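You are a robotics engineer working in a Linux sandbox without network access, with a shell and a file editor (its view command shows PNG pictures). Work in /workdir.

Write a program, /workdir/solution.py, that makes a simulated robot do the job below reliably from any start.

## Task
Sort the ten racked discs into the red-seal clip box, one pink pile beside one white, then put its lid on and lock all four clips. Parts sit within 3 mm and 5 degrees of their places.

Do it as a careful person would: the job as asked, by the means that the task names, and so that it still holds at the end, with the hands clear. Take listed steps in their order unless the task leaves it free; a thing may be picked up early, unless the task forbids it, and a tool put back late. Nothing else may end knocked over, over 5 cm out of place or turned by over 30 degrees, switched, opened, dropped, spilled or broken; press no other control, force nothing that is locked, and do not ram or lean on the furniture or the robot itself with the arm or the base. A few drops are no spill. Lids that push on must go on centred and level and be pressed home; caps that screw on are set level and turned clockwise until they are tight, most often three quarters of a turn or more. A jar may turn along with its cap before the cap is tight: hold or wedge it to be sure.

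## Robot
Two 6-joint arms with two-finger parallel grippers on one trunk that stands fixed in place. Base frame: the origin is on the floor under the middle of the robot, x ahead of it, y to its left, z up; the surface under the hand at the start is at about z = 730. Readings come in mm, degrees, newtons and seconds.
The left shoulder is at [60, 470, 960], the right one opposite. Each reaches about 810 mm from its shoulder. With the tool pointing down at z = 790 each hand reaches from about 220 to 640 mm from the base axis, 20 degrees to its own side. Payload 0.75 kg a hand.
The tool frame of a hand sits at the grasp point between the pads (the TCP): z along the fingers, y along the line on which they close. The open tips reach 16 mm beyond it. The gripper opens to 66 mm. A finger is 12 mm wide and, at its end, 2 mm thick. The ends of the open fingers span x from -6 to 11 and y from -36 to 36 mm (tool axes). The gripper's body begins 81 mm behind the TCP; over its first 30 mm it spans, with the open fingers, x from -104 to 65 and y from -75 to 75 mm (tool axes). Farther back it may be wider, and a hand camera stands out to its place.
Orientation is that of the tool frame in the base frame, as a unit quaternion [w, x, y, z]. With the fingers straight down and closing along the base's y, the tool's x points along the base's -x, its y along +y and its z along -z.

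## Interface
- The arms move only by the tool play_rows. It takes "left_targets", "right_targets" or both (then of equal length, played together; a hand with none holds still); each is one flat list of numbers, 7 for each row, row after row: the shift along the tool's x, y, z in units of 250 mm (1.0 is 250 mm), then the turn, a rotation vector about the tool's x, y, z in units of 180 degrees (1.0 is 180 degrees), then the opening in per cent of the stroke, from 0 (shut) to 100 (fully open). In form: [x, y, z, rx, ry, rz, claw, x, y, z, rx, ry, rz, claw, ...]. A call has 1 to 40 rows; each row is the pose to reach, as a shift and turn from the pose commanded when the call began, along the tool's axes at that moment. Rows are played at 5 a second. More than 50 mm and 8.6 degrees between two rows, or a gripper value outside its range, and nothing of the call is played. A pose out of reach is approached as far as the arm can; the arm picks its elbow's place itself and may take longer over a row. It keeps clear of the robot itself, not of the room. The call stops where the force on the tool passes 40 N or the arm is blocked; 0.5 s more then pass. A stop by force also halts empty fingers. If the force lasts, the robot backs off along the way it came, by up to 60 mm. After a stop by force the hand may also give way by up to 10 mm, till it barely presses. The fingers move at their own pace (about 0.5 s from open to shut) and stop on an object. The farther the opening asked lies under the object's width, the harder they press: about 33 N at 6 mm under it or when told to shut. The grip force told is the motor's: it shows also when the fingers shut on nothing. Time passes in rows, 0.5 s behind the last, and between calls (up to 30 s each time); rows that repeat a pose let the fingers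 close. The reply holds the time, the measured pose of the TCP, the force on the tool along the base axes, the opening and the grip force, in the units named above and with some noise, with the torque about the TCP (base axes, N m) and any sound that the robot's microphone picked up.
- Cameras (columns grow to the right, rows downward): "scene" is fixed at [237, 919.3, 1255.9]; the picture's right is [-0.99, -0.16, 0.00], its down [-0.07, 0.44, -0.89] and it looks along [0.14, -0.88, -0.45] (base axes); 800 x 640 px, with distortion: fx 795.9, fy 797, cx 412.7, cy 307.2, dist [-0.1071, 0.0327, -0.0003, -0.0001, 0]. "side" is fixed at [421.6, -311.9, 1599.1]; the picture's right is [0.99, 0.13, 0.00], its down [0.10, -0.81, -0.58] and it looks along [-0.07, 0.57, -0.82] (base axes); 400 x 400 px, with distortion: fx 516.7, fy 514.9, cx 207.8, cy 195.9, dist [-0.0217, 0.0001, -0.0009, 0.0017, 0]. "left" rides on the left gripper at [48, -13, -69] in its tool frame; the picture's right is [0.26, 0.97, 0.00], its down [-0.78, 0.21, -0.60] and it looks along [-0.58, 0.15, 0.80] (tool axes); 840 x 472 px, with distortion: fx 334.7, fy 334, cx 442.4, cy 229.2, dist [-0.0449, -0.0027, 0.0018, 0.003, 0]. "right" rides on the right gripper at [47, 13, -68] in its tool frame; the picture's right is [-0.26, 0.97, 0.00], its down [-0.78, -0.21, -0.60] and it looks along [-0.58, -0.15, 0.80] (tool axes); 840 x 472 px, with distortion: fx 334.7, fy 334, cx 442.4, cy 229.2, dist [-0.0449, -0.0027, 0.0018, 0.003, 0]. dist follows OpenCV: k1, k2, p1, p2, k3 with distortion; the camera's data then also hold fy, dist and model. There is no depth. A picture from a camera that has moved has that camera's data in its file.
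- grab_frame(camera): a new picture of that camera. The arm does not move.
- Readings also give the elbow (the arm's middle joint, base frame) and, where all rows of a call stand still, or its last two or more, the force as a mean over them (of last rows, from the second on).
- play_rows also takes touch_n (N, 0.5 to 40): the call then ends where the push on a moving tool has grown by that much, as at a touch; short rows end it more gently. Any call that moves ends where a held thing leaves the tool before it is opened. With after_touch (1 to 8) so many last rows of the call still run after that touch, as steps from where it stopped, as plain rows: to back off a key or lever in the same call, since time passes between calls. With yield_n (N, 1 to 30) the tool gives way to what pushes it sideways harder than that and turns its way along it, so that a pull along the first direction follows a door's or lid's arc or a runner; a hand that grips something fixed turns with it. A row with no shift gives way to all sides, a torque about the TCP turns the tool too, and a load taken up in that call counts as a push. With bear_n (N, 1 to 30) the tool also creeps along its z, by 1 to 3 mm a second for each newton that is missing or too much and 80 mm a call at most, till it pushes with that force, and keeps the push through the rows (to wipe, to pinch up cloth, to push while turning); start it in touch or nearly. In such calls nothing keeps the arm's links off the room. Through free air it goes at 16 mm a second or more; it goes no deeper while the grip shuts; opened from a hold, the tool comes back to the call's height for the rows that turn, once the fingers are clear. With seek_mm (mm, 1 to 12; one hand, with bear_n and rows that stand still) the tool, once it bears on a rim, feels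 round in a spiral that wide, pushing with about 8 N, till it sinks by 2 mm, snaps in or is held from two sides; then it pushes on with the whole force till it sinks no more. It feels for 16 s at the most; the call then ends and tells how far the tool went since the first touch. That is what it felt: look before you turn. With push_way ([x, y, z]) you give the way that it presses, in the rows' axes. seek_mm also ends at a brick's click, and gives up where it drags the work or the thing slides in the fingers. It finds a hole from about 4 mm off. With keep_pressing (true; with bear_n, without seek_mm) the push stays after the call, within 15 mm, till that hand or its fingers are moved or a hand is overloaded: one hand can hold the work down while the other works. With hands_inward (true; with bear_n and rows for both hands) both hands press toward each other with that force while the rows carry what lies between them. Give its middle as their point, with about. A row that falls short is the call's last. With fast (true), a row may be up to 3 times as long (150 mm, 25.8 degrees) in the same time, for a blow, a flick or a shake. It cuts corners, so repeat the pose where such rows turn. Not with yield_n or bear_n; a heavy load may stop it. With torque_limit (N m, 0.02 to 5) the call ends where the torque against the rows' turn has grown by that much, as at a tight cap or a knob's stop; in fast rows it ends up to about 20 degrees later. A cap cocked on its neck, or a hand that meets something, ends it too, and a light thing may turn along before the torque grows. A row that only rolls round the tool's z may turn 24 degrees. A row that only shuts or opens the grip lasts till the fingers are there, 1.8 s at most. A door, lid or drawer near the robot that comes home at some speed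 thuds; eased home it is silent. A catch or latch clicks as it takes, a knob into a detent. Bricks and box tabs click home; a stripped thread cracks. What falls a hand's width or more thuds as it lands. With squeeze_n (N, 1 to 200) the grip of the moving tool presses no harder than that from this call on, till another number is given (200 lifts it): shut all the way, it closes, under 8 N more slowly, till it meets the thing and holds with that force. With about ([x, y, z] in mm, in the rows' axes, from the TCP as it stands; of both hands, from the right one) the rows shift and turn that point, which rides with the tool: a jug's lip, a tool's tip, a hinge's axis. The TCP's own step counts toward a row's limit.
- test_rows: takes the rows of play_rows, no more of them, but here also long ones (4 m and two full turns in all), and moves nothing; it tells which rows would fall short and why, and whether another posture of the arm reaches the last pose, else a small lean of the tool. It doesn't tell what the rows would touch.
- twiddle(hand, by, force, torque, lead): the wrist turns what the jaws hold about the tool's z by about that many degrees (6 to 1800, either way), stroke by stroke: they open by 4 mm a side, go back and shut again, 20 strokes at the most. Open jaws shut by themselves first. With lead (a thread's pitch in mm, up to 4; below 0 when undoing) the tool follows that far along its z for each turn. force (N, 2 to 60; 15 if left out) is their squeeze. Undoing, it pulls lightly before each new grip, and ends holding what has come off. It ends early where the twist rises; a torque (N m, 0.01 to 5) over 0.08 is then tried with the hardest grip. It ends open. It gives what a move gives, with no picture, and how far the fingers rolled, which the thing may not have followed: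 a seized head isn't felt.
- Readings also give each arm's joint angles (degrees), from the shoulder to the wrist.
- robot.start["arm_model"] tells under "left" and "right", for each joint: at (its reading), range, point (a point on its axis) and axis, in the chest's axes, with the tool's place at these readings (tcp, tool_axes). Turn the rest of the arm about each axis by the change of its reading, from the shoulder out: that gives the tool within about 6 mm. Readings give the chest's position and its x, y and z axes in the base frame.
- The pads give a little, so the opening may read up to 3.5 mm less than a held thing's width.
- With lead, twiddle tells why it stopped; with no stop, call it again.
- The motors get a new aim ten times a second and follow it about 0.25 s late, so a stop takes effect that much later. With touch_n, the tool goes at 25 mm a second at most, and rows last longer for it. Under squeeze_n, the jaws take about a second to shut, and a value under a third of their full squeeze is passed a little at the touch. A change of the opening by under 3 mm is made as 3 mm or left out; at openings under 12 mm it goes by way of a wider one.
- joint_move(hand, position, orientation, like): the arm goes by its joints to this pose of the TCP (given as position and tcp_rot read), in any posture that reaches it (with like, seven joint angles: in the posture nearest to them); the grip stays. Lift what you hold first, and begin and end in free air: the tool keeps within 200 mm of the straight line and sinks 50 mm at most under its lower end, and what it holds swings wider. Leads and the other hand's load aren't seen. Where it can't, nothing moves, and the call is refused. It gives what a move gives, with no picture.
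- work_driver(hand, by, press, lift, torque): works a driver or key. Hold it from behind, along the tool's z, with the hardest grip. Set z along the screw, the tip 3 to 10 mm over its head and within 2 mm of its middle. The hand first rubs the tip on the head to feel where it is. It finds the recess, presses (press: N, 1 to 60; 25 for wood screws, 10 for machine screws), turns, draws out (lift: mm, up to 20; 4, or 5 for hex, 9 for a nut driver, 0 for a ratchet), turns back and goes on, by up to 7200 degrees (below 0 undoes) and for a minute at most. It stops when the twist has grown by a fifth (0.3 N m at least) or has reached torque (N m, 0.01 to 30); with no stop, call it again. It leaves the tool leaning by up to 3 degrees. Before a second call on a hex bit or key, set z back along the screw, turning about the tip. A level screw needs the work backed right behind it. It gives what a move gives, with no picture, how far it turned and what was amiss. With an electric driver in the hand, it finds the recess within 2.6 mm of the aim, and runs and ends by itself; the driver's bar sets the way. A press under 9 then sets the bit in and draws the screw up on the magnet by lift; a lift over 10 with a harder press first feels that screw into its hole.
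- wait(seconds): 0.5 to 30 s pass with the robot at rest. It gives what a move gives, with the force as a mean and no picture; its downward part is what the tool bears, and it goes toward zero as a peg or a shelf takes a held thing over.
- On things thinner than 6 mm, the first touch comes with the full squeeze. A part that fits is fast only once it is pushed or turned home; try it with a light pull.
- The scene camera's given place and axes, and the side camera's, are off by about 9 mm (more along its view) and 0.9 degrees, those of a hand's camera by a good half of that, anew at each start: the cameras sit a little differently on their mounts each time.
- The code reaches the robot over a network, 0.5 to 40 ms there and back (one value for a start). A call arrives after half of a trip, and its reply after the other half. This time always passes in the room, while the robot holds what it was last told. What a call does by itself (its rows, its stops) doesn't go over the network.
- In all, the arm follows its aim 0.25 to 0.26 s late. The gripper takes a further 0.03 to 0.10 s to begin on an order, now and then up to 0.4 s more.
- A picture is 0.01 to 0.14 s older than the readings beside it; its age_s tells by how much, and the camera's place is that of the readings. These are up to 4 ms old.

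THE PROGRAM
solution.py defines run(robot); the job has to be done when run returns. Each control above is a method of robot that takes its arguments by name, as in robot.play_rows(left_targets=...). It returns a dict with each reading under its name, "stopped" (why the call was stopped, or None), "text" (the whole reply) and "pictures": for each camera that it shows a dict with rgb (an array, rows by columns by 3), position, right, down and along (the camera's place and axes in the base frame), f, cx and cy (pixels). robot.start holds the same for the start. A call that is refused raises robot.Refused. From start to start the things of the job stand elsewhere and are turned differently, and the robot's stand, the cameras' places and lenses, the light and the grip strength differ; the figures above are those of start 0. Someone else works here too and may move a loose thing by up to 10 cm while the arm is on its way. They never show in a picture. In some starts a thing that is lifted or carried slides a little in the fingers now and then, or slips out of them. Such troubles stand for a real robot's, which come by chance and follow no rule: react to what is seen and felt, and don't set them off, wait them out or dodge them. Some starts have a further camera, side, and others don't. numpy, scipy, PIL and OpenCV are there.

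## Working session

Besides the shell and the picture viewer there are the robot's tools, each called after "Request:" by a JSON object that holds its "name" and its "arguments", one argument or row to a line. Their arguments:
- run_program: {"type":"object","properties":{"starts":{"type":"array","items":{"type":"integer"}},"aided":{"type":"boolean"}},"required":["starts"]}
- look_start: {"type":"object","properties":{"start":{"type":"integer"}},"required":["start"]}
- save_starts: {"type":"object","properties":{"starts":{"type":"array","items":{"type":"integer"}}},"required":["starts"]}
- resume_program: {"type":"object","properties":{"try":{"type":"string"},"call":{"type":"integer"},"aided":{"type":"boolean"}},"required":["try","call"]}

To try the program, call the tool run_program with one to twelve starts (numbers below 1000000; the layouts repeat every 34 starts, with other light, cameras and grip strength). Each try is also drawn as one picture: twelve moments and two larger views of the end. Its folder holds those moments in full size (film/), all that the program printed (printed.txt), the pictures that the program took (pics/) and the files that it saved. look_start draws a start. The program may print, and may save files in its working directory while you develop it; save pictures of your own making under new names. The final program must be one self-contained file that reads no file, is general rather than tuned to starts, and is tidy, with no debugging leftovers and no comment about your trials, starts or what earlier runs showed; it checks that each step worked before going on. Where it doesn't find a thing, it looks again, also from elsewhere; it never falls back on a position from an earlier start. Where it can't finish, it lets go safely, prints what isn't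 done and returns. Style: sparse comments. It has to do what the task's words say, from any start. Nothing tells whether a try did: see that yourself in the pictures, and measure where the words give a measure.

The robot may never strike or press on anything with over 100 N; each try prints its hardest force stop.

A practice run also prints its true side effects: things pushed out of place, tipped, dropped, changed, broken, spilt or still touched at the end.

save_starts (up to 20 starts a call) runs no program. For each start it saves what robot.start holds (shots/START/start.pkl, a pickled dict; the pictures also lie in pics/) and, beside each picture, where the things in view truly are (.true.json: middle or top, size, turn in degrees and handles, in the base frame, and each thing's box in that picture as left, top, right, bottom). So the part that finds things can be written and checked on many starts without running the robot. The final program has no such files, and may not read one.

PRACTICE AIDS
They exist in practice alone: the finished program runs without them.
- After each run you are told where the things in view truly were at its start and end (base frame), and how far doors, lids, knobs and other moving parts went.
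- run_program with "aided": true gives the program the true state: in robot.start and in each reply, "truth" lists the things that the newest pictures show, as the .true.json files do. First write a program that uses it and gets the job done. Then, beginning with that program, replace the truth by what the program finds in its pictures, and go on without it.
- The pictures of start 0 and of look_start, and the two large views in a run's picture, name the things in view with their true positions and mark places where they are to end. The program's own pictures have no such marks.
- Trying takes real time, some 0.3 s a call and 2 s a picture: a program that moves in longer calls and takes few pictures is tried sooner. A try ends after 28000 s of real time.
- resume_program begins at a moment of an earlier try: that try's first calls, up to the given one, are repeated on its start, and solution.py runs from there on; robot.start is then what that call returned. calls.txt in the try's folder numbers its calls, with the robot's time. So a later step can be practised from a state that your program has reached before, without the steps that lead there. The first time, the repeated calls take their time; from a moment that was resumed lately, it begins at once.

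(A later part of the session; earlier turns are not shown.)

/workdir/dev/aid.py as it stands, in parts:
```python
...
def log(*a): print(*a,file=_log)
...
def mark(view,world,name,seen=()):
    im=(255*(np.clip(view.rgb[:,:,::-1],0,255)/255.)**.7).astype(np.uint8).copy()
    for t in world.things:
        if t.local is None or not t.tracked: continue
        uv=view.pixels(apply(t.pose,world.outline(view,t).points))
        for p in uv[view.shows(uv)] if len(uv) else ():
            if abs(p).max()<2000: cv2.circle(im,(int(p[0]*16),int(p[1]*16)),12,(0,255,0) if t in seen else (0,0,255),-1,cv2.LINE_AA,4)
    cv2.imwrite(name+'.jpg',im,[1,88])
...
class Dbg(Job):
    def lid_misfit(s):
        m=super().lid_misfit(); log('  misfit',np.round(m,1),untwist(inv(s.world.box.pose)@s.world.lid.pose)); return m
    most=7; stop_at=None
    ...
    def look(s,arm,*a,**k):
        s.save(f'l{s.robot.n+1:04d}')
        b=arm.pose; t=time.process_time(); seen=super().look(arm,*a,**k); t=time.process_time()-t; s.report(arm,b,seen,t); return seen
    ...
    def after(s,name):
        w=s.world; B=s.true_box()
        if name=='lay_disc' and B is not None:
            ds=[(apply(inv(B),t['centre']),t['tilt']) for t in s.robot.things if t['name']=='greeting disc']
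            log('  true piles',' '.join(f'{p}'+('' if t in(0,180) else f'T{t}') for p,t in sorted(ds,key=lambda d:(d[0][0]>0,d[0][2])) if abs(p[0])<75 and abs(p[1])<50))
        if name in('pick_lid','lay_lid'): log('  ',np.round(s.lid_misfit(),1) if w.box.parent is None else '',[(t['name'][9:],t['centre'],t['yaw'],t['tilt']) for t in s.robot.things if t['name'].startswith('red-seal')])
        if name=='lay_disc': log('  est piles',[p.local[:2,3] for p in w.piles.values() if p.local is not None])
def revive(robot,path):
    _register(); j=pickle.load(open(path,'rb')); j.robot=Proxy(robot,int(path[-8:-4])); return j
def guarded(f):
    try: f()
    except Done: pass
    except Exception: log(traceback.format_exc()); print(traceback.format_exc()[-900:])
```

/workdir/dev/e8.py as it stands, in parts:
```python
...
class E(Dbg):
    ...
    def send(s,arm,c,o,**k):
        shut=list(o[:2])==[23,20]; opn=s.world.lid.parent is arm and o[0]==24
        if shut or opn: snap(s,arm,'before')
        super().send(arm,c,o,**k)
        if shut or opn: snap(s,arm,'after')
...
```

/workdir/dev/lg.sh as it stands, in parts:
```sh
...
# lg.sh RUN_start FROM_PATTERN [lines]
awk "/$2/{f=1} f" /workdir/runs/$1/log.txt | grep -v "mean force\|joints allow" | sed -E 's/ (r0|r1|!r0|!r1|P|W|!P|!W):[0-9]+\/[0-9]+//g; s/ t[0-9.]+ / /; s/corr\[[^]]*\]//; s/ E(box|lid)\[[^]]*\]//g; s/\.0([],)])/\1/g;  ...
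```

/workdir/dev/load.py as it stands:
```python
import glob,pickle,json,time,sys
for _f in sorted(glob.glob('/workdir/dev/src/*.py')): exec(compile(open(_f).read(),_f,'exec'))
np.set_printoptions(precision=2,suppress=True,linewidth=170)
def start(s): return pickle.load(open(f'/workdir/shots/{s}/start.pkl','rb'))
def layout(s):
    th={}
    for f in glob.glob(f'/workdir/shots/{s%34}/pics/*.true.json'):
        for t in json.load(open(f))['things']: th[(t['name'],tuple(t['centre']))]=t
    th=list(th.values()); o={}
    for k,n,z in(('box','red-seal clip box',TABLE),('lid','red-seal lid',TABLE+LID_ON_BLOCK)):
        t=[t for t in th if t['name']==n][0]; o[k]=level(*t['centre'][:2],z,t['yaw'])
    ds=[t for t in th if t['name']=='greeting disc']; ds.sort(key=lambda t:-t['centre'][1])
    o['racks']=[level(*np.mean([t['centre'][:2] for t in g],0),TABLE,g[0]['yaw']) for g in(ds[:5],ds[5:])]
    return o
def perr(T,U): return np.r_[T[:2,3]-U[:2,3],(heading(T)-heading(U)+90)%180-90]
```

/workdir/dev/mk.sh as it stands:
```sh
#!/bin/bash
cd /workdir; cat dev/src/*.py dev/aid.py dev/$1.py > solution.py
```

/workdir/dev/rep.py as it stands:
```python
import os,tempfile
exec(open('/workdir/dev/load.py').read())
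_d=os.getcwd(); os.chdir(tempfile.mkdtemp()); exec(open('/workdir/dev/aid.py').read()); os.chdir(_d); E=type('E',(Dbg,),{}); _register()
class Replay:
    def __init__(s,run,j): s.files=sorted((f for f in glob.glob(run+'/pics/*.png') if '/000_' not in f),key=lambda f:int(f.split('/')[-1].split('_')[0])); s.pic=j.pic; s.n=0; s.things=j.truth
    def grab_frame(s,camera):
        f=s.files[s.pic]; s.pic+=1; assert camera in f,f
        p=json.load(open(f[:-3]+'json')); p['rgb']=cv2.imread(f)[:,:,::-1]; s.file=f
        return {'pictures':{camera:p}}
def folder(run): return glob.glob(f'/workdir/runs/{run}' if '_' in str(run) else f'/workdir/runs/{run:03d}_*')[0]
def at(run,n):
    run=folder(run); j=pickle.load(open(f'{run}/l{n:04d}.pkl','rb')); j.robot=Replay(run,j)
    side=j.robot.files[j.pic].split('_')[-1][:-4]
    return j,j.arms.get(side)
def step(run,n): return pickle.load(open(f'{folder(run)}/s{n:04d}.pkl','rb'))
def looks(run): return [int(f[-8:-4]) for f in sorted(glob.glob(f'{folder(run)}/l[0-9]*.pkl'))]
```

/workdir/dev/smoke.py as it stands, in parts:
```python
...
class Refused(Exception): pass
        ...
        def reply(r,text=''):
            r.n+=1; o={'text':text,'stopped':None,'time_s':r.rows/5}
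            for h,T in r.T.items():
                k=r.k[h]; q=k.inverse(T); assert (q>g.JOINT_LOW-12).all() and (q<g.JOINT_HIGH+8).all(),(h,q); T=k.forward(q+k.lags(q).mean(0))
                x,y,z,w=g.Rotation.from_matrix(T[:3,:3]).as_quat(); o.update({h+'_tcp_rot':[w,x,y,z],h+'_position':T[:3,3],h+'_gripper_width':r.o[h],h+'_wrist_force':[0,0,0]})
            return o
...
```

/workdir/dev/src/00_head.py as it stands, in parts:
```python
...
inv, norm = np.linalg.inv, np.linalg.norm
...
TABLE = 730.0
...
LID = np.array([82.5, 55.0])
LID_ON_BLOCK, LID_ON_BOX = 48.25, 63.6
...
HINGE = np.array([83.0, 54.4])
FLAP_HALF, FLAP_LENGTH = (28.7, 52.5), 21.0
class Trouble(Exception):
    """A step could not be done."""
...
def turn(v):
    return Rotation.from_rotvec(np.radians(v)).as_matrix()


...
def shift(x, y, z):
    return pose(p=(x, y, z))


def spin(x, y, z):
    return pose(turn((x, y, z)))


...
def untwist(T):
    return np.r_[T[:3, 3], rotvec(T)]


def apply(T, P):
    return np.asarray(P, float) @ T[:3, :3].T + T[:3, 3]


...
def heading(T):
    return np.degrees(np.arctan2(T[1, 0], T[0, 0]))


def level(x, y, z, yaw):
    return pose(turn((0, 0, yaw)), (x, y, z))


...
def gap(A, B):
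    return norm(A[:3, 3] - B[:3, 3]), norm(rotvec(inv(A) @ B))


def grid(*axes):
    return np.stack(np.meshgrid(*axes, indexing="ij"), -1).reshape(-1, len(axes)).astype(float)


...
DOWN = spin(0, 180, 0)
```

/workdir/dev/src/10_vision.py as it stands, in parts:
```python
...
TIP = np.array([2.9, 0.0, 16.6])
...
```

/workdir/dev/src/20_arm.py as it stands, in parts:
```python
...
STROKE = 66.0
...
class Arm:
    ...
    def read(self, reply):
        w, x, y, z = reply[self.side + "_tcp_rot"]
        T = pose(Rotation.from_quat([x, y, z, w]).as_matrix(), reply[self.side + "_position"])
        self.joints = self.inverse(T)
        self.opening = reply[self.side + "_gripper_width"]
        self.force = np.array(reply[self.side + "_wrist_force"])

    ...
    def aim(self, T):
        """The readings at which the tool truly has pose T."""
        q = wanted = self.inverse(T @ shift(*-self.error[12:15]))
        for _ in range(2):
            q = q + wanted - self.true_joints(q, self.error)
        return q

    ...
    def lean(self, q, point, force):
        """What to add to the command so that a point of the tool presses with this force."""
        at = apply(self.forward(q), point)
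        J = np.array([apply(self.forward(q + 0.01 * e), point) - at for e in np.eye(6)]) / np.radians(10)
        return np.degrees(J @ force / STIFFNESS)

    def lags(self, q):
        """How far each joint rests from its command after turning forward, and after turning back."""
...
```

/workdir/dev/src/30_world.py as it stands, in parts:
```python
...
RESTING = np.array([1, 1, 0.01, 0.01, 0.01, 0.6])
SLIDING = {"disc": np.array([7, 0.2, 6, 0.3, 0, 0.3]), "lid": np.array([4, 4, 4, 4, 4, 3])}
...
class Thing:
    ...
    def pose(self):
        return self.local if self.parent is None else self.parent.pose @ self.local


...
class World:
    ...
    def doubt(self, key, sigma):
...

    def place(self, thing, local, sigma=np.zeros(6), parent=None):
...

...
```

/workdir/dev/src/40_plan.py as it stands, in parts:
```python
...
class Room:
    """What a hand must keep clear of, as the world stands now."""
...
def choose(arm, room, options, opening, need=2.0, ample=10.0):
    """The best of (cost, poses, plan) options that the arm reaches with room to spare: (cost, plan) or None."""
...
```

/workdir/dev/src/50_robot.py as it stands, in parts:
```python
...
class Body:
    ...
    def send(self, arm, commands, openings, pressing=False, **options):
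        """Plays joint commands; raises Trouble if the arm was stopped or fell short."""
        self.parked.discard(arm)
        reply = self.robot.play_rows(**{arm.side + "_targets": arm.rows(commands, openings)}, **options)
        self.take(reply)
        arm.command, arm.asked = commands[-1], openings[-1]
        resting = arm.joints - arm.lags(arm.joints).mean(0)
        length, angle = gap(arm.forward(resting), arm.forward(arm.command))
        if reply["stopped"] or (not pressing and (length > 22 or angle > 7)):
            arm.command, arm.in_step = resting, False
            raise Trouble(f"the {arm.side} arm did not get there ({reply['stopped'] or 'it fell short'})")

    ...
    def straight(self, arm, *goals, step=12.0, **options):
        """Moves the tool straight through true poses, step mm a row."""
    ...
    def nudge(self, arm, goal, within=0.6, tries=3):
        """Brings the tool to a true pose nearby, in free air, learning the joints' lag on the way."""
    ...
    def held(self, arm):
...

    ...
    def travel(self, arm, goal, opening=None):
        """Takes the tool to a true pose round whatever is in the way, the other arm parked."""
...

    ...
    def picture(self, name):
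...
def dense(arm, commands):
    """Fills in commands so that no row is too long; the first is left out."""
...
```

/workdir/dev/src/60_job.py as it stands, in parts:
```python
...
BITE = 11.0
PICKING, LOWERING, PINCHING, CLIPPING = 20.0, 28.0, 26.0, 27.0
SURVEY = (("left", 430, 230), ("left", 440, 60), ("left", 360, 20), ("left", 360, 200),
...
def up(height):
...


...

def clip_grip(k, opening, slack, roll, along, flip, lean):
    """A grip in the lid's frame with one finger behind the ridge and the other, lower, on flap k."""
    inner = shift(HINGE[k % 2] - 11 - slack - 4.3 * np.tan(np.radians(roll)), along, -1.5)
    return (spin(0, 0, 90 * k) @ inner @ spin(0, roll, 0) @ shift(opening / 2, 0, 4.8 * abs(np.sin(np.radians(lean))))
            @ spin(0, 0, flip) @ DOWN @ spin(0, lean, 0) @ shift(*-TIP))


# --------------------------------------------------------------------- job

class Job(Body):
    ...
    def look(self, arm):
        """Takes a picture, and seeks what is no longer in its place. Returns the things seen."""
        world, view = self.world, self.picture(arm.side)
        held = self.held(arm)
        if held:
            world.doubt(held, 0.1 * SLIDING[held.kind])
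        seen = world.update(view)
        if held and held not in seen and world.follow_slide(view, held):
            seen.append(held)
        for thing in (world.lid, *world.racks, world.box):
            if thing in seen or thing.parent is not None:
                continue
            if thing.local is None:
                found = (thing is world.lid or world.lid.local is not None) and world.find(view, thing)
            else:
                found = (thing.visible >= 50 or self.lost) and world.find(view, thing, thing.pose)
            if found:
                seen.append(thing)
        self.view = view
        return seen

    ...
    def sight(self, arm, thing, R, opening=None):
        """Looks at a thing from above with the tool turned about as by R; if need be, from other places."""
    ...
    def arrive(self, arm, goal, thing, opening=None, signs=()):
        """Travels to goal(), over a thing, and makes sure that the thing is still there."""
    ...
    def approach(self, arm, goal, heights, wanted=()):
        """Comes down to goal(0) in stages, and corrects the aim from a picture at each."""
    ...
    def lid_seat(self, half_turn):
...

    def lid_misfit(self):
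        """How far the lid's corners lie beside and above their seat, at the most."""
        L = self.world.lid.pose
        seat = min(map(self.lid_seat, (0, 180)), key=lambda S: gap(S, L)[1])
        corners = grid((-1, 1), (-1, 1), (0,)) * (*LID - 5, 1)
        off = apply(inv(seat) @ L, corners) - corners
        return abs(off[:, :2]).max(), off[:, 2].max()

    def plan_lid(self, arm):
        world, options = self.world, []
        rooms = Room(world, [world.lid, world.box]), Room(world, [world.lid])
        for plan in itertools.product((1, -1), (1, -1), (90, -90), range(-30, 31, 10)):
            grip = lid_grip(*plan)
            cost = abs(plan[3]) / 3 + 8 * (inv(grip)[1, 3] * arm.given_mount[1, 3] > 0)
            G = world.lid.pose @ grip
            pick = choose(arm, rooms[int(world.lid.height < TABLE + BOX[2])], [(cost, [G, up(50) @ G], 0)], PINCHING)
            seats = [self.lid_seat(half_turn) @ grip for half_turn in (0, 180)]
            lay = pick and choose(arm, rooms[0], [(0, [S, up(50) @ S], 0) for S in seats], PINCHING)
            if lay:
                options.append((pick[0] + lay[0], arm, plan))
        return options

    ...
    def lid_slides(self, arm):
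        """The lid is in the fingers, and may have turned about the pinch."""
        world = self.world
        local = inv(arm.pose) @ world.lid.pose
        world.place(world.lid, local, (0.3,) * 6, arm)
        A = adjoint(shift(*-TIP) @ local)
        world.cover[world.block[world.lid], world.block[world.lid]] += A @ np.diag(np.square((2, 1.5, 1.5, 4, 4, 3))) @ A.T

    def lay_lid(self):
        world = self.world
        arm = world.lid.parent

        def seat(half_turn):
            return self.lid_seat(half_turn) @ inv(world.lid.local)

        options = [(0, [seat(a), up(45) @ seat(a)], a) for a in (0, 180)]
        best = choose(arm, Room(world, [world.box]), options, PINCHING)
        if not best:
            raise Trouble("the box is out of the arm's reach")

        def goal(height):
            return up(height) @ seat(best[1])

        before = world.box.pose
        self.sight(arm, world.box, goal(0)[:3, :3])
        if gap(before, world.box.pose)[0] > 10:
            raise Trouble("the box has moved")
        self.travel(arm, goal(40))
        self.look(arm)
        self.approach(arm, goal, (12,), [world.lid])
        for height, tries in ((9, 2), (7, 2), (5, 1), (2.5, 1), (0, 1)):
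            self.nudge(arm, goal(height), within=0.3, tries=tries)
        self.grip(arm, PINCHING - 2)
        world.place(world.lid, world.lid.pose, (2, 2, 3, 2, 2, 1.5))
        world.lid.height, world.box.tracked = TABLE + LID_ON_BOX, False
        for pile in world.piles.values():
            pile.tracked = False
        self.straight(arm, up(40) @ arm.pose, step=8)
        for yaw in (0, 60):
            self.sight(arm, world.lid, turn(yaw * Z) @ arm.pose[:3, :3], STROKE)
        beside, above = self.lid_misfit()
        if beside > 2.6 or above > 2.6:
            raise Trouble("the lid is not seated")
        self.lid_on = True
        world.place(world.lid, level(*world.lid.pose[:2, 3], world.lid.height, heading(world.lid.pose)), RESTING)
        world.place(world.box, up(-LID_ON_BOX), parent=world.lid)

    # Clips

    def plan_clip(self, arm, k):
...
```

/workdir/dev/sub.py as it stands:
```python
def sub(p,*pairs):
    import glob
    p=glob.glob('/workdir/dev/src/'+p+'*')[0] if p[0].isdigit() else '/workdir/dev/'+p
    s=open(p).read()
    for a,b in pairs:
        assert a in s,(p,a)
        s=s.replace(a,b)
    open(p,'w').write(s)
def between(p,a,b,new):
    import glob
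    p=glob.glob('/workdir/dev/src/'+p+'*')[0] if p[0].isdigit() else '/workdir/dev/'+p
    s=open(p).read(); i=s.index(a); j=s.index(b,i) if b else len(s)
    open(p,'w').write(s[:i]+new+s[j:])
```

Request:
{"name": "resume_program", "arguments": {
  "try": "022_start5",
  "call": 206,
  "aided": true
}}

```text
start 5: the program ran to its end; ended at 300 s after 38 calls; force stops 0; side effects: none; picture: runs/023_start5/film.png
truly, at the start (base frame, mm): red-seal clip box middle [328.0, 109.0, 760.0], turned -126.0 degrees; greeting disc middle [238.0, 319.0, 775.0], turned -83.0 degrees; greeting disc middle [274.0, 323.0, 775.0], turned -83.0 degrees; greeting disc middle [310.0, 328.0, 775.0], turned -83.0 degrees; greeting disc middle [345.0, 332.0, 775.0], turned -83.0 degrees; greeting disc middle [381.0, 337.0, 775.0], turned -83.0 degrees; greeting disc middle [268.0, -65.0, 775.0], turned -82.0 degrees; greeting disc middle [304.0, -60.0, 775.0], turned -82.0 degrees; greeting disc middle [339.0, -55.0, 775.0], turned -82.0 degrees; greeting disc middle [375.0, -50.0, 775.0], turned -82.0 degrees; greeting disc middle [411.0, -45.0, 775.0], turned -82.0 degrees; red-seal lid middle [499.0, 141.0, 776.0], turned -84.0 degrees; disc rack middle [339.0, -55.0, 744.0], turned -82.0 degrees; red lid one-dot clip middle [509.0, 49.0, 780.0], turned to 0.0 degrees (shut 90.0, open 0.0); red lid four-dot clip middle [435.0, 135.0, 780.0], turned to 0.0 degrees (shut 90.0, open 0.0); disc rack middle [310.0, 328.0, 744.0], turned -83.0 degrees
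truly, at the end (base frame, mm): red-seal clip box middle [325.0, 107.0, 762.0], turned -125.0 degrees; greeting disc middle [238.0, 319.0, 775.0], turned -83.0 degrees; greeting disc middle [274.0, 323.0, 775.0], turned -83.0 degrees; greeting disc middle [310.0, 328.0, 775.0], turned -83.0 degrees; greeting disc middle [345.0, 332.0, 775.0], turned -83.0 degrees; greeting disc middle [381.0, 337.0, 775.0], turned -83.0 degrees; greeting disc middle [268.0, -65.0, 775.0], turned -82.0 degrees; greeting disc middle [304.0, -60.0, 775.0], turned -82.0 degrees; greeting disc middle [339.0, -55.0, 775.0], turned -82.0 degrees; greeting disc middle [375.0, -50.0, 775.0], turned -82.0 degrees; greeting disc middle [411.0, -45.0, 775.0], turned -82.0 degrees; red-seal lid middle [324.0, 108.0, 794.0], turned -125.0 degrees; red lid four-dot clip middle [278.0, 140.0, 784.0], turned to 81.4 degrees (shut 90.0, open 0.0); red lid one-dot clip middle [277.0, 40.0, 787.0], turned to 90.0 degrees (shut 90.0, open 0.0); red lid three-dot clip middle [372.0, 175.0, 787.0], turned to 90.0 degrees (shut 90.0, open 0.0); red lid two-dot clip middle [370.0, 76.0, 789.0], turned to 90.0 degrees (shut 90.0, open 0.0)
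truly, parts that move: red lid one-dot clip turns from 90 (shut) to 0 (open) degrees: 0 at the start, 0 to 90 on the way, 90 at the end; red lid four-dot clip turns from 90 (shut) to 0 (open) degrees: 0 at the start, 0 to 81.4 on the way, 81.4 at the end; red lid three-dot clip turns from 90 (shut) to 0 (open) degrees: 0 at the start, 0 to 90 on the way, 90 at the end; red lid two-dot clip turns from 90 (shut) to 0 (open) degrees: 0 at the start, 0 to 90 on the way, 90 at the end
```

```bash
cd /workdir; cut -c1-220 runs/023_start5/log.txt | sed -E 's/\.0([],)])/\1/g; s/  +/ /g' | tail -22; cat runs/023_start5/calls.txt | tail -3
```

```text
 #207 play_rows None ['left_mean force: [3.03, -0.7, 0.89]', 'right_mean force: [7.15, 0.66, 4.37]']
 #208 play_rows None ["left joints allow a turn about the tool's z of: [130, -220]"]
 #209 grab_frame None ['taken']
 #209 l t0.2 o27.2 corr[ 0.1 -0.3 0. ] !r1:31/49 lid:85/85 Elid[4.7 1.6 1. ]
 #213 l t0.1 o27.2 corr[-0.2 0.1 -0.2] !r1:29/45 lid:79/82 Elid[4.7 1.6 1.1]
 #219 27 o27.6 g2 f[-0.3 1.2 5.8] in[-16.3 -1.7] out[ 9.6 -11.1] roll19.9 fou56 one90 thr90 two90 [([325, 107, 792], 0)]
 #221 24 o25.1 g5 f[ 1.3 -0.1 6.1] in[-15.2 -1.7] out[ 8.4 -10.2] roll19.9 fou59 one90 thr90 two90 [([324, 108, 793], 1)]
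 #223 21 o22.8 g6 f[ 1.8 -1. 7.1] in[-13.9 -1.8] out[ 7.6 -9.5] roll19.9 fou60 one90 thr90 two90 [([324, 108, 793], 1)]
 #225 18 o19.5 g11 f[ 4.1 -0.6 8.7] in[-11.9 -1.7] out[ 6.4 -8.3] roll19.6 fou63 one90 thr90 two90 [([323, 108, 793], 1)]
 #227 0 o15.3 g33 f[ 2.9 -0.6 9.6] in[-10.9 -1.7] out[ 3.5 -6.9] roll19.7 fou81 one90 thr90 two90 [([323, 109, 794], 2)]
 #229 0 o15.3 g33 f[2.4 0.8 9.9] in[-10.9 -1.7] out[ 3.5 -6.9] roll19.7 fou81 one90 thr90 two90 [([323, 109, 794], 2)]
a clip did not click
 #233 l t0.3 o26.7 corr[-0. -0.1 0.1] !r1:32/53 lid:86/86 Elid[5.2 2.2 1.4]
 #236 l t0.1 o26.7 corr[-0.2 -0. -0. ] !r1:28/48 lid:76/83 Elid[5.2 2.1 1.4]
 #239 27 o27.4 g2 f[-0.3 2.9 7.1] in[-15. -1.9] out[ 9.8 -13.4] roll24.9 fou58 one90 thr90 two90 [([327, 106, 792], 0)]
 #241 24 o25.8 g4 f[0.9 0.8 7.6] in[-14.7 -1.8] out[ 8.7 -12.7] roll25.0 fou60 one90 thr90 two90 [([326, 106, 792], 0)]
 #243 21 o23.4 g9 f[ 2.5 -0.1 7.3] in[-13.6 -1.8] out[ 7.7 -11.7] roll24.9 fou63 one90 thr90 two90 [([325, 107, 793], 1)]
 #244 play_rows stopped in row 1 (left hand): the held thing left the tool; the commanded pose is now the measured one ['stopped in row 1 (left hand): the held thing left the tool; the commanded pose is now the measure
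the left arm did not get there (stopped in row 1 (left hand): the held thing left the tool; the commanded pose is now the measured one)
242 298.2 s play_rows
243 298.2 s grab_frame
244 299.9 s play_rows
```

```bash
cd /workdir; cat > dev/e9.py <<'E'
def flaps(j): return ' '.join(f"{t['name'][8:11]}{t['now']:.0f}" for t in j.robot.things if 'dot' in t['name'])
def state(j,arm,k,what):
    rep=j.robot.last
    v=j.picture(arm.side); mark(v,j.world,f'v{j.robot.n:04d}'); w=j.world
    F=inv(w.lid.pose@spin(0,0,90*k)@shift(HINGE[k%2],0,0))@arm.pose
    tips=sorted((apply(F,TIP+s*arm.opening/2*Y) for s in(1,-1)),key=lambda p:p[0])
    log(f'  #{j.robot.n}',what,f"o{arm.opening:.1f} g{rep[arm.side+'_grasp_force']:.0f} f{arm.force@(w.lid.pose@spin(0,0,90*k))[:3,:3]} in{tips[0][::2]} out{tips[1][::2]} roll{np.degrees(np.arcsin(-F[0,2])):.1f}",flaps(j),[(t['centre'],t['tilt']) for t in j.robot.things if t['name'].startswith('red-seal')])
class E(Dbg):
    def take(s,reply): s.robot.last=reply; super().take(reply)
def attempt(s,arm,k,plan,steps):
    world=s.world; outward=(world.lid.pose@spin(0,0,90*k))[:3,0]; log('attempt',k,plan)
    def goal(height=45,opening=CLIPPING,slack=2.5,roll=plan[0]): return shift(*height*(Z+0.2*outward))@world.lid.pose@clip_grip(k,opening,slack,roll,*plan[1:])
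    s.arrive(arm,goal,world.lid,CLIPPING); s.approach(arm,goal,(22,),[world.lid]); s.straight(arm,goal(0),step=4); c0=s.clicks
    for opening,slack,roll,press,asked in steps:
        q=arm.aim(goal(0,opening,slack,roll)); c=q-arm.lags(q).mean(0)+arm.lean(q,TIP,-press*(Z+0.2*outward))
        try: s.send(arm,[(arm.command+c)/2,c,c],[asked]*3,pressing=True)
        except Trouble as e: log(e)
        state(s,arm,k,f'{asked},{roll},{press}')
        if s.clicks>c0: break
    q=arm.aim(goal(0,24,2)); s.send(arm,[q-arm.lags(q).mean(0)]*3,[21,24,CLIPPING],pressing=True); s.straight(arm,arm.pose@up(-45),step=9); world.doubt(world.lid,3*RESTING)
    return s.clicks>c0
def run(robot):
    j=revive(robot,'/workdir/runs/022_start5/s0206.pkl'); a=j.arms['left']
    def f():
        attempt(j,a,1,(25,0,90,0),[(27,2.5,25,10,27),(18,0,25,10,0),(16,0,25,10,0),(16,0,25,20,0),(16,0,29,20,0),(16,0,29,28,0)])
        state(j,a,1,'end')
    guarded(f)
E
dev/mk.sh e9;  python3 - <<'E'
exec(open('/workdir/dev/rep.py').read())
for n in(224,237,250,260):
    j=step('022_start18',n)
    print(n,sorted([(round(b[0]+4*(a is not j.last)),a.side[0],k,b[1]) for a in j.arms.values() for k in j.open_clips for b in [j.plan_clip(a,k)] if b])[0])
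E
```

```text
224 (4, 'l', 0, (30, 0, 90, 0))
237 (4, 'l', 2, (30, 0, -90, 0))
250 (7, 'l', 3, (30, 0, 90, 10))
260 (16, 'l', 1, (20, 0, 90, 10))
```

Request:
{"name": "resume_program", "arguments": {
  "try": "022_start5",
  "call": 206,
  "aided": true
}}

```text
start 5: the program ran to its end; ended at 289 s after 26 calls; force stops 0; side effects: none; picture: runs/024_start5/film.png
truly, at the start (base frame, mm): red-seal clip box middle [328.0, 109.0, 760.0], turned -126.0 degrees; greeting disc middle [238.0, 319.0, 775.0], turned -83.0 degrees; greeting disc middle [274.0, 323.0, 775.0], turned -83.0 degrees; greeting disc middle [310.0, 328.0, 775.0], turned -83.0 degrees; greeting disc middle [345.0, 332.0, 775.0], turned -83.0 degrees; greeting disc middle [381.0, 337.0, 775.0], turned -83.0 degrees; greeting disc middle [268.0, -65.0, 775.0], turned -82.0 degrees; greeting disc middle [304.0, -60.0, 775.0], turned -82.0 degrees; greeting disc middle [339.0, -55.0, 775.0], turned -82.0 degrees; greeting disc middle [375.0, -50.0, 775.0], turned -82.0 degrees; greeting disc middle [411.0, -45.0, 775.0], turned -82.0 degrees; red-seal lid middle [499.0, 141.0, 776.0], turned -84.0 degrees; disc rack middle [339.0, -55.0, 744.0], turned -82.0 degrees; red lid one-dot clip middle [509.0, 49.0, 780.0], turned to 0.0 degrees (shut 90.0, open 0.0); red lid four-dot clip middle [435.0, 135.0, 780.0], turned to 0.0 degrees (shut 90.0, open 0.0); disc rack middle [310.0, 328.0, 744.0], turned -83.0 degrees
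truly, at the end (base frame, mm): red-seal clip box middle [324.0, 109.0, 760.0], turned -125.0 degrees; greeting disc middle [238.0, 319.0, 775.0], turned -83.0 degrees; greeting disc middle [274.0, 323.0, 775.0], turned -83.0 degrees; greeting disc middle [310.0, 328.0, 775.0], turned -83.0 degrees; greeting disc middle [345.0, 332.0, 775.0], turned -83.0 degrees; greeting disc middle [381.0, 337.0, 775.0], turned -83.0 degrees; greeting disc middle [268.0, -65.0, 775.0], turned -82.0 degrees; greeting disc middle [304.0, -60.0, 775.0], turned -82.0 degrees; greeting disc middle [339.0, -55.0, 775.0], turned -82.0 degrees; greeting disc middle [375.0, -50.0, 775.0], turned -82.0 degrees; greeting disc middle [411.0, -45.0, 775.0], turned -82.0 degrees; red-seal lid middle [324.0, 109.0, 792.0], turned -125.0 degrees; red lid four-dot clip middle [278.0, 141.0, 785.0], turned to 90.0 degrees (shut 90.0, open 0.0); red lid one-dot clip middle [276.0, 41.0, 785.0], turned to 90.0 degrees (shut 90.0, open 0.0); red lid three-dot clip middle [371.0, 177.0, 785.0], turned to 90.0 degrees (shut 90.0, open 0.0); red lid two-dot clip middle [369.0, 77.0, 785.0], turned to 90.0 degrees (shut 90.0, open 0.0)
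truly, parts that move: red lid one-dot clip turns from 90 (shut) to 0 (open) degrees: 0 at the start, 0 to 90 on the way, 90 at the end; red lid four-dot clip turns from 90 (shut) to 0 (open) degrees: 0 at the start, 0 to 90 on the way, 90 at the end; red lid two-dot clip turns from 90 (shut) to 0 (open) degrees: 90 at the start, 90 to 90 on the way, 90 at the end; red lid three-dot clip turns from 90 (shut) to 0 (open) degrees: 90 at the start, 90 to 90 on the way, 90 at the end
```

```bash
cd /workdir; cut -c1-220 runs/024_start5/log.txt | sed -E 's/\.0([],)])/\1/g; s/  +/ /g' | tail -12
```

```text
 #208 play_rows None ["left joints allow a turn about the tool's z of: [140, -210]"]
 #209 grab_frame None ['taken']
 #209 l t0.5 o27.2 corr[ 0.1 -0.3 0.1] !r1:31/53 lid:82/82 Elid[5. 1.4 1.1]
 #213 l t0.1 o27.2 corr[-0.2 0.1 -0.1] !r1:28/49 lid:76/83 Elid[4.9 1.2 1.2]
 #219 27,25,10 o27.9 g3 f[-0.9 0.8 4.8] in[-14.8 -1.8] out[ 10.5 -13.5] roll24.9 fou56 one90 thr90 two90 [([325, 108, 761], 1), ([325, 108, 793], 1)]
 #221 0,25,10 o15.7 g33 f[ 5.3 -2.2 6.7] in[-9.8 -1.8] out[ 4.5 -8.4] roll24.8 fou82 one90 thr90 two90 [([324, 109, 763], 5), ([322, 110, 795], 5)]
 #223 0,25,10 o15.5 g33 f[ 5.4 -1.9 6.6] in[-9.5 -1.8] out[ 4.5 -8.4] roll24.9 fou82 one90 thr90 two90 [([324, 109, 764], 5), ([322, 110, 795], 5)]
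 #225 0,25,20 o15.5 g33 f[ 6.2 -0.6 16.8] in[-9.4 -1.9] out[ 4.7 -8.4] roll24.8 fou82 one90 thr90 two90 [([324, 109, 764], 5), ([322, 110, 796], 5)]
 #227 0,29,20 o14.8 g33 f[ 4.5 1.8 17.6] in[-9.8 -1.8] out[ 3.4 -8.4] roll26.5 fou89 one90 thr90 two90 [([324, 109, 763], 5), ([322, 110, 795], 5)]
 #228 play_rows None ["left hand out of reach, approached as far as the arm can: row 2 (row 2: the arm would meet the robot's body; short by 6.0 mm and 1.0 degrees)", 'heard: click']
 #229 0,29,28 o14.8 g33 f[ 4.6 3. 20.3] in[-10.1 -1.8] out[ 3.1 -8.4] roll26.8 fou89 one90 thr90 two90 [([325, 109, 763], 5), ([322, 110, 795], 5)]
 #232 end o27.0 g0 f[-8.7 3.1 -6.2] in[-0. 48.1] out[25. 38.] roll22.1 fou90 one90 thr90 two90 [([324, 109, 760], 0), ([324, 109, 792], 0)]
```

```bash
cd /workdir; python3 - <<'E'
s=open('dev/e9.py').read()
i=s.index('def attempt'); s=s[:i]+'''
def straddle(k,inner,outer,along,flip,lean):
    d=np.subtract(outer,inner); roll=np.degrees(np.arctan2(-d[1],d[0])); m=np.add(outer,inner)/2
    return (spin(0,0,90*k)@shift(HINGE[k%2]+m[0],along,m[1])@spin(0,roll,0)@up(4.8*abs(np.sin(np.radians(lean))))@spin(0,0,flip)@DOWN@spin(0,lean,0)@shift(*-TIP)),norm(d)
def attempt(s,arm,k,plan,rin,press,push,steps):
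    world=s.world; outward=(world.lid.pose@spin(0,0,90*k))[:3,0]; log('attempt',k,plan,rin,press,push)
    G,o=straddle(k,(rin,-2),(12,-11),*plan)
    def goal(height=45): return up(height)@world.lid.pose@G
    s.arrive(arm,goal,world.lid,o); s.approach(arm,goal,(22,),[world.lid]); s.straight(arm,goal(0),step=4); c0=s.clicks
    for outer,f,asked in steps:
        T,w=straddle(k,(rin,-2),outer,*plan)
        q=arm.aim(world.lid.pose@T); c=q-arm.lags(q).mean(0)+arm.lean(q,TIP,-press*Z-f*push*outward)
        try: s.send(arm,[(arm.command+c)/2,c,c,c],[w-asked]*4,pressing=True)
        except Trouble as e: log(e)
        state(s,arm,k,f'{outer}')
        if s.clicks>c0: break
    q=arm.aim(goal(0)); s.send(arm,[q-arm.lags(q).mean(0)]*3,[o]*3,pressing=True); s.straight(arm,up(45)@arm.pose,step=9); world.doubt(world.lid,3*RESTING)
    return s.clicks>c0
def run(robot):
    j=revive(robot,'/workdir/runs/022_start5/s0206.pkl'); a=j.arms['left']
    def f():
        for press,push in((10,0),(16,0),(22,5)):
            if attempt(j,a,1,(0,90,0),-36,press,push,[((12,-11),0,0),((7,-13.5),.5,0),((3,-14.5),1,1),((2,-14.5),1,7)]): break
        state(j,a,1,'end')
    guarded(f)
'''
open('dev/e9.py','w').write(s)
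E
dev/mk.sh e9
```

```text
(no output)
```

Request:
{"name": "resume_program", "arguments": {
  "try": "022_start5",
  "call": 206,
  "aided": true
}}

```text
start 5: the program ran to its end; ended at 288 s after 22 calls; force stops 0; side effects: none; picture: runs/025_start5/film.png
truly, at the start (base frame, mm): red-seal clip box middle [328.0, 109.0, 760.0], turned -126.0 degrees; greeting disc middle [238.0, 319.0, 775.0], turned -83.0 degrees; greeting disc middle [274.0, 323.0, 775.0], turned -83.0 degrees; greeting disc middle [310.0, 328.0, 775.0], turned -83.0 degrees; greeting disc middle [345.0, 332.0, 775.0], turned -83.0 degrees; greeting disc middle [381.0, 337.0, 775.0], turned -83.0 degrees; greeting disc middle [268.0, -65.0, 775.0], turned -82.0 degrees; greeting disc middle [304.0, -60.0, 775.0], turned -82.0 degrees; greeting disc middle [339.0, -55.0, 775.0], turned -82.0 degrees; greeting disc middle [375.0, -50.0, 775.0], turned -82.0 degrees; greeting disc middle [411.0, -45.0, 775.0], turned -82.0 degrees; red-seal lid middle [499.0, 141.0, 776.0], turned -84.0 degrees; disc rack middle [339.0, -55.0, 744.0], turned -82.0 degrees; red lid one-dot clip middle [509.0, 49.0, 780.0], turned to 0.0 degrees (shut 90.0, open 0.0); red lid four-dot clip middle [435.0, 135.0, 780.0], turned to 0.0 degrees (shut 90.0, open 0.0); disc rack middle [310.0, 328.0, 744.0], turned -83.0 degrees
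truly, at the end (base frame, mm): red-seal clip box middle [326.0, 107.0, 760.0], turned -125.0 degrees; greeting disc middle [238.0, 319.0, 775.0], turned -83.0 degrees; greeting disc middle [274.0, 323.0, 775.0], turned -83.0 degrees; greeting disc middle [310.0, 328.0, 775.0], turned -83.0 degrees; greeting disc middle [345.0, 332.0, 775.0], turned -83.0 degrees; greeting disc middle [381.0, 337.0, 775.0], turned -83.0 degrees; greeting disc middle [268.0, -65.0, 775.0], turned -82.0 degrees; greeting disc middle [304.0, -60.0, 775.0], turned -82.0 degrees; greeting disc middle [339.0, -55.0, 775.0], turned -82.0 degrees; greeting disc middle [375.0, -50.0, 775.0], turned -82.0 degrees; greeting disc middle [411.0, -45.0, 775.0], turned -82.0 degrees; red-seal lid middle [326.0, 107.0, 792.0], turned -125.0 degrees; red lid four-dot clip middle [281.0, 139.0, 785.0], turned to 90.0 degrees (shut 90.0, open 0.0); red lid one-dot clip middle [278.0, 39.0, 785.0], turned to 90.0 degrees (shut 90.0, open 0.0); red lid three-dot clip middle [373.0, 174.0, 785.0], turned to 90.0 degrees (shut 90.0, open 0.0); red lid two-dot clip middle [371.0, 75.0, 785.0], turned to 90.0 degrees (shut 90.0, open 0.0)
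truly, parts that move: red lid one-dot clip turns from 90 (shut) to 0 (open) degrees: 0 at the start, 0 to 90 on the way, 90 at the end; red lid four-dot clip turns from 90 (shut) to 0 (open) degrees: 0 at the start, 0 to 90 on the way, 90 at the end; red lid two-dot clip turns from 90 (shut) to 0 (open) degrees: 90 at the start, 90 to 90 on the way, 90 at the end; red lid three-dot clip turns from 90 (shut) to 0 (open) degrees: 90 at the start, 90 to 90 on the way, 90 at the end
```

```bash
cd /workdir; cut -c1-220 runs/025_start5/log.txt | sed -E 's/\.0([],)])/\1/g; s/  +/ /g' | grep -v "corr\|mean force\|allow\|taken" | tail -22
```

```text
attempt 1 (0, 90, 0) -36 10 0
 #219 (12, -11) o49.1 g0 f[-3.7 1.2 8.3] in[-35.4 -1.3] out[ 12.9 -10.3] roll10.5 fou49 one90 thr90 two90 [([324, 108, 760], 0), ([324, 108, 792], 0)]
 #221 (7, -13.5) o44.9 g2 f[-5.6 2.1 9.4] in[-34.5 -1.5] out[ 9. -12.7] roll14.4 fou65 one90 thr90 two90 [([323, 109, 760], 0), ([323, 109, 792], 0)]
 #223 (3, -14.5) o41.2 g4 f[ 0.6 -0.8 10.6] in[-33.8 -1.7] out[ 5.5 -13.9] roll17.2 fou80 one90 thr90 two90 [([323, 109, 760], 0), ([323, 109, 792], 0)]
 #225 (2, -14.5) o36.0 g9 f[-2.9 1.9 12.6] in[-31.9 -1.7] out[ 2.4 -12.6] roll17.7 fou83 one90 thr90 two90 [([324, 108, 760], 0), ([324, 108, 792], 0)]
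 #226 play_rows None ['heard: click']
 #228 end o49.0 g0 f[ 0. -0.2 -7.9] in[-36.1 48.7] out[12. 39.2] roll11.1 fou90 one90 thr90 two90 [([326, 107, 760], 0), ([326, 107, 792], 0)]
```

```bash
cd /workdir; python3 - <<'E'
exec(open('/workdir/dev/sub.py').read())
between('60','def clip_grip','# ---------------------------------------------------------------------','''def hooked(corner, height, pull):
    """The lid over its seat, with the held corner at this height and the opposite one bearing on the rim."""
    far, rise = -np.r_[corner * (LID - 7), 0], (height + 4) / 2
    tilt = np.degrees([-rise / (2 * far[1]), rise / (2 * far[0]), 0])
    return shift(*far + (*pull * corner, -4)) @ spin(*tilt) @ shift(*-far)


def straddle(k, outer, inner, along, flip, lean):
    """The tool's pose in the lid's frame, and its opening, with one tip on the lid and one on flap k.

    The tips' places are measured outward from the flap's hinge.
    """
    out, down = outer[0] - inner, -2 - outer[1]
    middle = shift(HINGE[k % 2] + inner + out / 2, along, -2 - down / 2)
    roll = spin(0, np.degrees(np.arctan2(down, out)), 0) @ up(4.8 * abs(np.sin(np.radians(lean))))
    tool = spin(0, 0, flip) @ DOWN @ spin(0, lean, 0) @ shift(*-TIP)
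    return spin(0, 0, 90 * k) @ middle @ roll @ tool, np.hypot(out, down)


''')
sub('60',("PICKING, LOWERING, PINCHING, CLIPPING = 20.0, 28.0, 26.0, 27.0","PICKING, LOWERING, PINCHING = 20.0, 28.0, 26.0\nFLAP_ARC = ((12, -11), (9.5, -12.5), (7, -13.5), (5, -14), (3, -14.5), (1, -14.5))"),
("""            seats = [self.lid_seat(half_turn) @ grip for half_turn in (0, 180)]
            lay = pick and choose(arm, rooms[0], [(0, [S, up(50) @ S], 0) for S in seats], PINCHING)
""","""            lay = pick and self.plan_seating(arm, rooms[0], inv(grip))
"""),
("""    def plan_lid(self, arm):""","""    def plan_seating(self, arm, room, held):
        corner, options = np.sign(apply(inv(held), TIP)[:2]), []
        for half_turn in (0, 180):
            low, high = (self.lid_seat(half_turn) @ hooked(corner, h, 0) @ inv(held) for h in (3, 20))
            options.append((0, [low, high, up(35) @ high], (half_turn, corner)))
        return choose(arm, room, options, PINCHING)

    def plan_lid(self, arm):"""),
("np.square((2, 1.5, 1.5, 4, 4, 3))","np.square((1.5, 0.8, 0.6, 4, 4, 3))"),
("world.doubt(held, 0.1 * SLIDING[held.kind])","world.doubt(held, 0.03 * SLIDING[held.kind])"))
between('60','    def lid_misfit','    def plan_seating','''    def lid_misfit(self):
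        """How far the lid's highest corner lies above its seat."""
        corners = grid((-1, 1), (-1, 1), (0,)) * (*LID - 5, 1)
        return apply(self.world.lid.pose, corners)[:, 2].max() - TABLE - LID_ON_BOX

''')
between('60','    def lay_lid','def run(','''    def lay_lid(self):
        """Hooks the lid's far corner over the rim, draws it back against the box and lets the rest down."""
        world = self.world
        arm = world.lid.parent
        best = self.plan_seating(arm, Room(world, [world.box]), world.lid.local)
        if not best:
            raise Trouble("the box is out of the arm's reach")
        half_turn, corner = best[1]

        def goal(lift, height=20, pull=-3.5):
            return up(lift) @ self.lid_seat(half_turn) @ hooked(corner, height, pull) @ inv(world.lid.local)

        before = world.box.pose
        self.sight(arm, world.box, goal(0, 3)[:3, :3])
        if gap(before, world.box.pose)[0] > 10:
            raise Trouble("the box has moved")
        self.travel(arm, goal(35))
        self.look(arm)
        self.approach(arm, goal, (16,), [world.lid])
        for stage in ((8, 20, -3.5), (0, 20, -3.5), (0, 20, 3), (0, 12, 3.7), (0, 7, 4.2), (0, 3, 4.5)):
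            self.straight(arm, goal(*stage), step=3)
            self.nudge(arm, goal(*stage), within=0.8, tries=1)
        self.grip(arm, PINCHING - 2)
        world.place(world.lid, self.lid_seat(half_turn) @ shift(*3.5 * corner, 1), (3, 3, 3, 2, 2, 2))
        world.doubt(world.box, 4 * RESTING)
        world.lid.height, world.box.tracked = TABLE + LID_ON_BOX, False
        for pile in world.piles.values():
            pile.tracked = False
        self.straight(arm, up(40) @ arm.pose, step=8)
        for yaw in (0, 60):
            self.sight(arm, world.lid, turn(yaw * Z) @ arm.pose[:3, :3], STROKE)
        if self.lid_misfit() > 1.8:
            raise Trouble("the lid is not seated")
        self.lid_on = True
        world.place(world.lid, level(*world.lid.pose[:2, 3], world.lid.height, heading(world.lid.pose)), RESTING)
        world.place(world.box, up(-LID_ON_BOX), parent=world.lid)

    # Clips

    def plan_clip(self, arm, k):
        L, options = self.world.lid.pose, []
        spread = FLAP_HALF[k % 2] - 22
        for plan in itertools.product((-36, -48), (0, -spread, spread), (90, -90), range(-40, 41, 10)):
            (first, opening), (last, _) = (straddle(k, outer, *plan) for outer in (FLAP_ARC[0], FLAP_ARC[-1]))
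            cost = (-36 - plan[0]) / 6 + abs(plan[1]) / 8 + abs(plan[3]) / 5
            options.append((cost, [L @ last, L @ first, up(45) @ L @ first], plan))
        return choose(arm, Room(self.world, [self.world.lid, self.world.box]), options, 55)

    def lock_clip(self):
        """One finger holds the lid down while the other folds the flap and squeezes it home."""
        world = self.world
        plans = {(arm, k): self.plan_clip(arm, k) for arm in self.arms.values() for k in self.open_clips}
        choices = [(best[0] + 4 * (arm is not self.last) + 20 * self.open_clips[k], arm, k, best[1])
                   for (arm, k), best in plans.items() if best]
        if not choices:
            raise Trouble("no arm reaches a clip")
        _, arm, k, plan = min(choices, key=lambda choice: choice[0])
        self.last = arm
        grips, widths = zip(*(straddle(k, outer, *plan) for outer in FLAP_ARC))

        def goal(height=45):
            return up(height) @ world.lid.pose @ grips[0]

        self.arrive(arm, goal, world.lid, widths[0])
        self.approach(arm, goal, (22,), [world.lid])
        self.straight(arm, goal(0), step=4)
        press = min(13 + 5 * self.open_clips[k], 23)
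        clicks, self.open_clips[k] = self.clicks, self.open_clips[k] + 1
        outward, commands = (world.lid.pose @ spin(0, 0, 90 * k))[:3, 0], []
        for grip, push in zip(grips, np.linspace(0, 0.25, len(grips))):
            q = arm.aim(world.lid.pose @ grip)
            commands.append(q - arm.lags(q).mean(0) + arm.lean(q, TIP, -press * (Z + push * outward)))
        with contextlib.suppress(Trouble):
            self.send(arm, commands[:1] * 2 + commands + commands[-1:] * 6,
                      [*widths[:1] * 2, *widths, *widths[-1] - np.array([3, 6, 6, 9, 9, 9])], pressing=True)
        q = arm.aim(world.lid.pose @ grips[2])
        self.send(arm, dense(arm, [arm.command] * 2 + [q - arm.lags(q).mean(0)] * 2)[-3:], [widths[0]] * 3, pressing=True)
        self.straight(arm, up(45) @ arm.pose, step=9)
        world.doubt(world.lid, 3 * RESTING)
        if self.clicks == clicks:
            raise Trouble("a clip did not click")
        del self.open_clips[k]


''')
sub('60',("self.send(arm, dense(arm, [arm.command] * 2 + [q - arm.lags(q).mean(0)] * 2)[-3:], [widths[0]] * 3, pressing=True)","self.send(arm, [arm.command] + [q - arm.lags(q).mean(0)] * 2, [widths[0]] * 3, pressing=True)"))
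sub('50',("""            arm.command, arm.in_step = resting, False""","""            arm.command, arm.in_step = arm.joints if reply["stopped"] else resting, False"""))
sub('aid.py',("log('  misfit',np.round(m,1),untwist(inv(s.world.box.pose)@s.world.lid.pose))","log('  misfit',np.round(m,1),untwist(inv(s.world.box.pose)@s.world.lid.pose),[(t['centre'],t['yaw'],t['tilt']) for t in s.robot.things if t['name'].startswith('red-seal')])"),
("""        if name in('pick_lid','lay_lid'): log('  ',np.round(s.lid_misfit(),1) if w.box.parent is None else '',[(t['name'][9:],t['centre'],t['yaw'],t['tilt']) for t in s.robot.things if t['name'].startswith('red-seal')])\n""",""))
E
dev/mk.sh e8; python3 dev/smoke.py 3 8 6 7 13 19 32 | cut -c1-200 | uniq
```

```text
3 calls 115 t=153 cpu=2 {'pink': 0, 'white': 0} True []
8 calls 120 t=166 cpu=3 {'pink': 0, 'white': 0} True []
6 calls 110 t=145 cpu=2 {'pink': 0, 'white': 0} True []
7 calls 110 t=147 cpu=3 {'pink': 0, 'white': 0} True []
13 calls 108 t=147 cpu=3 {'pink': 0, 'white': 0} True []
Trying again: no arm reaches a clip
19 calls 101 t=127 cpu=3 {'pink': 0, 'white': 0} True [2]
32 calls 111 t=148 cpu=3 {'pink': 0, 'white': 0} True []
```

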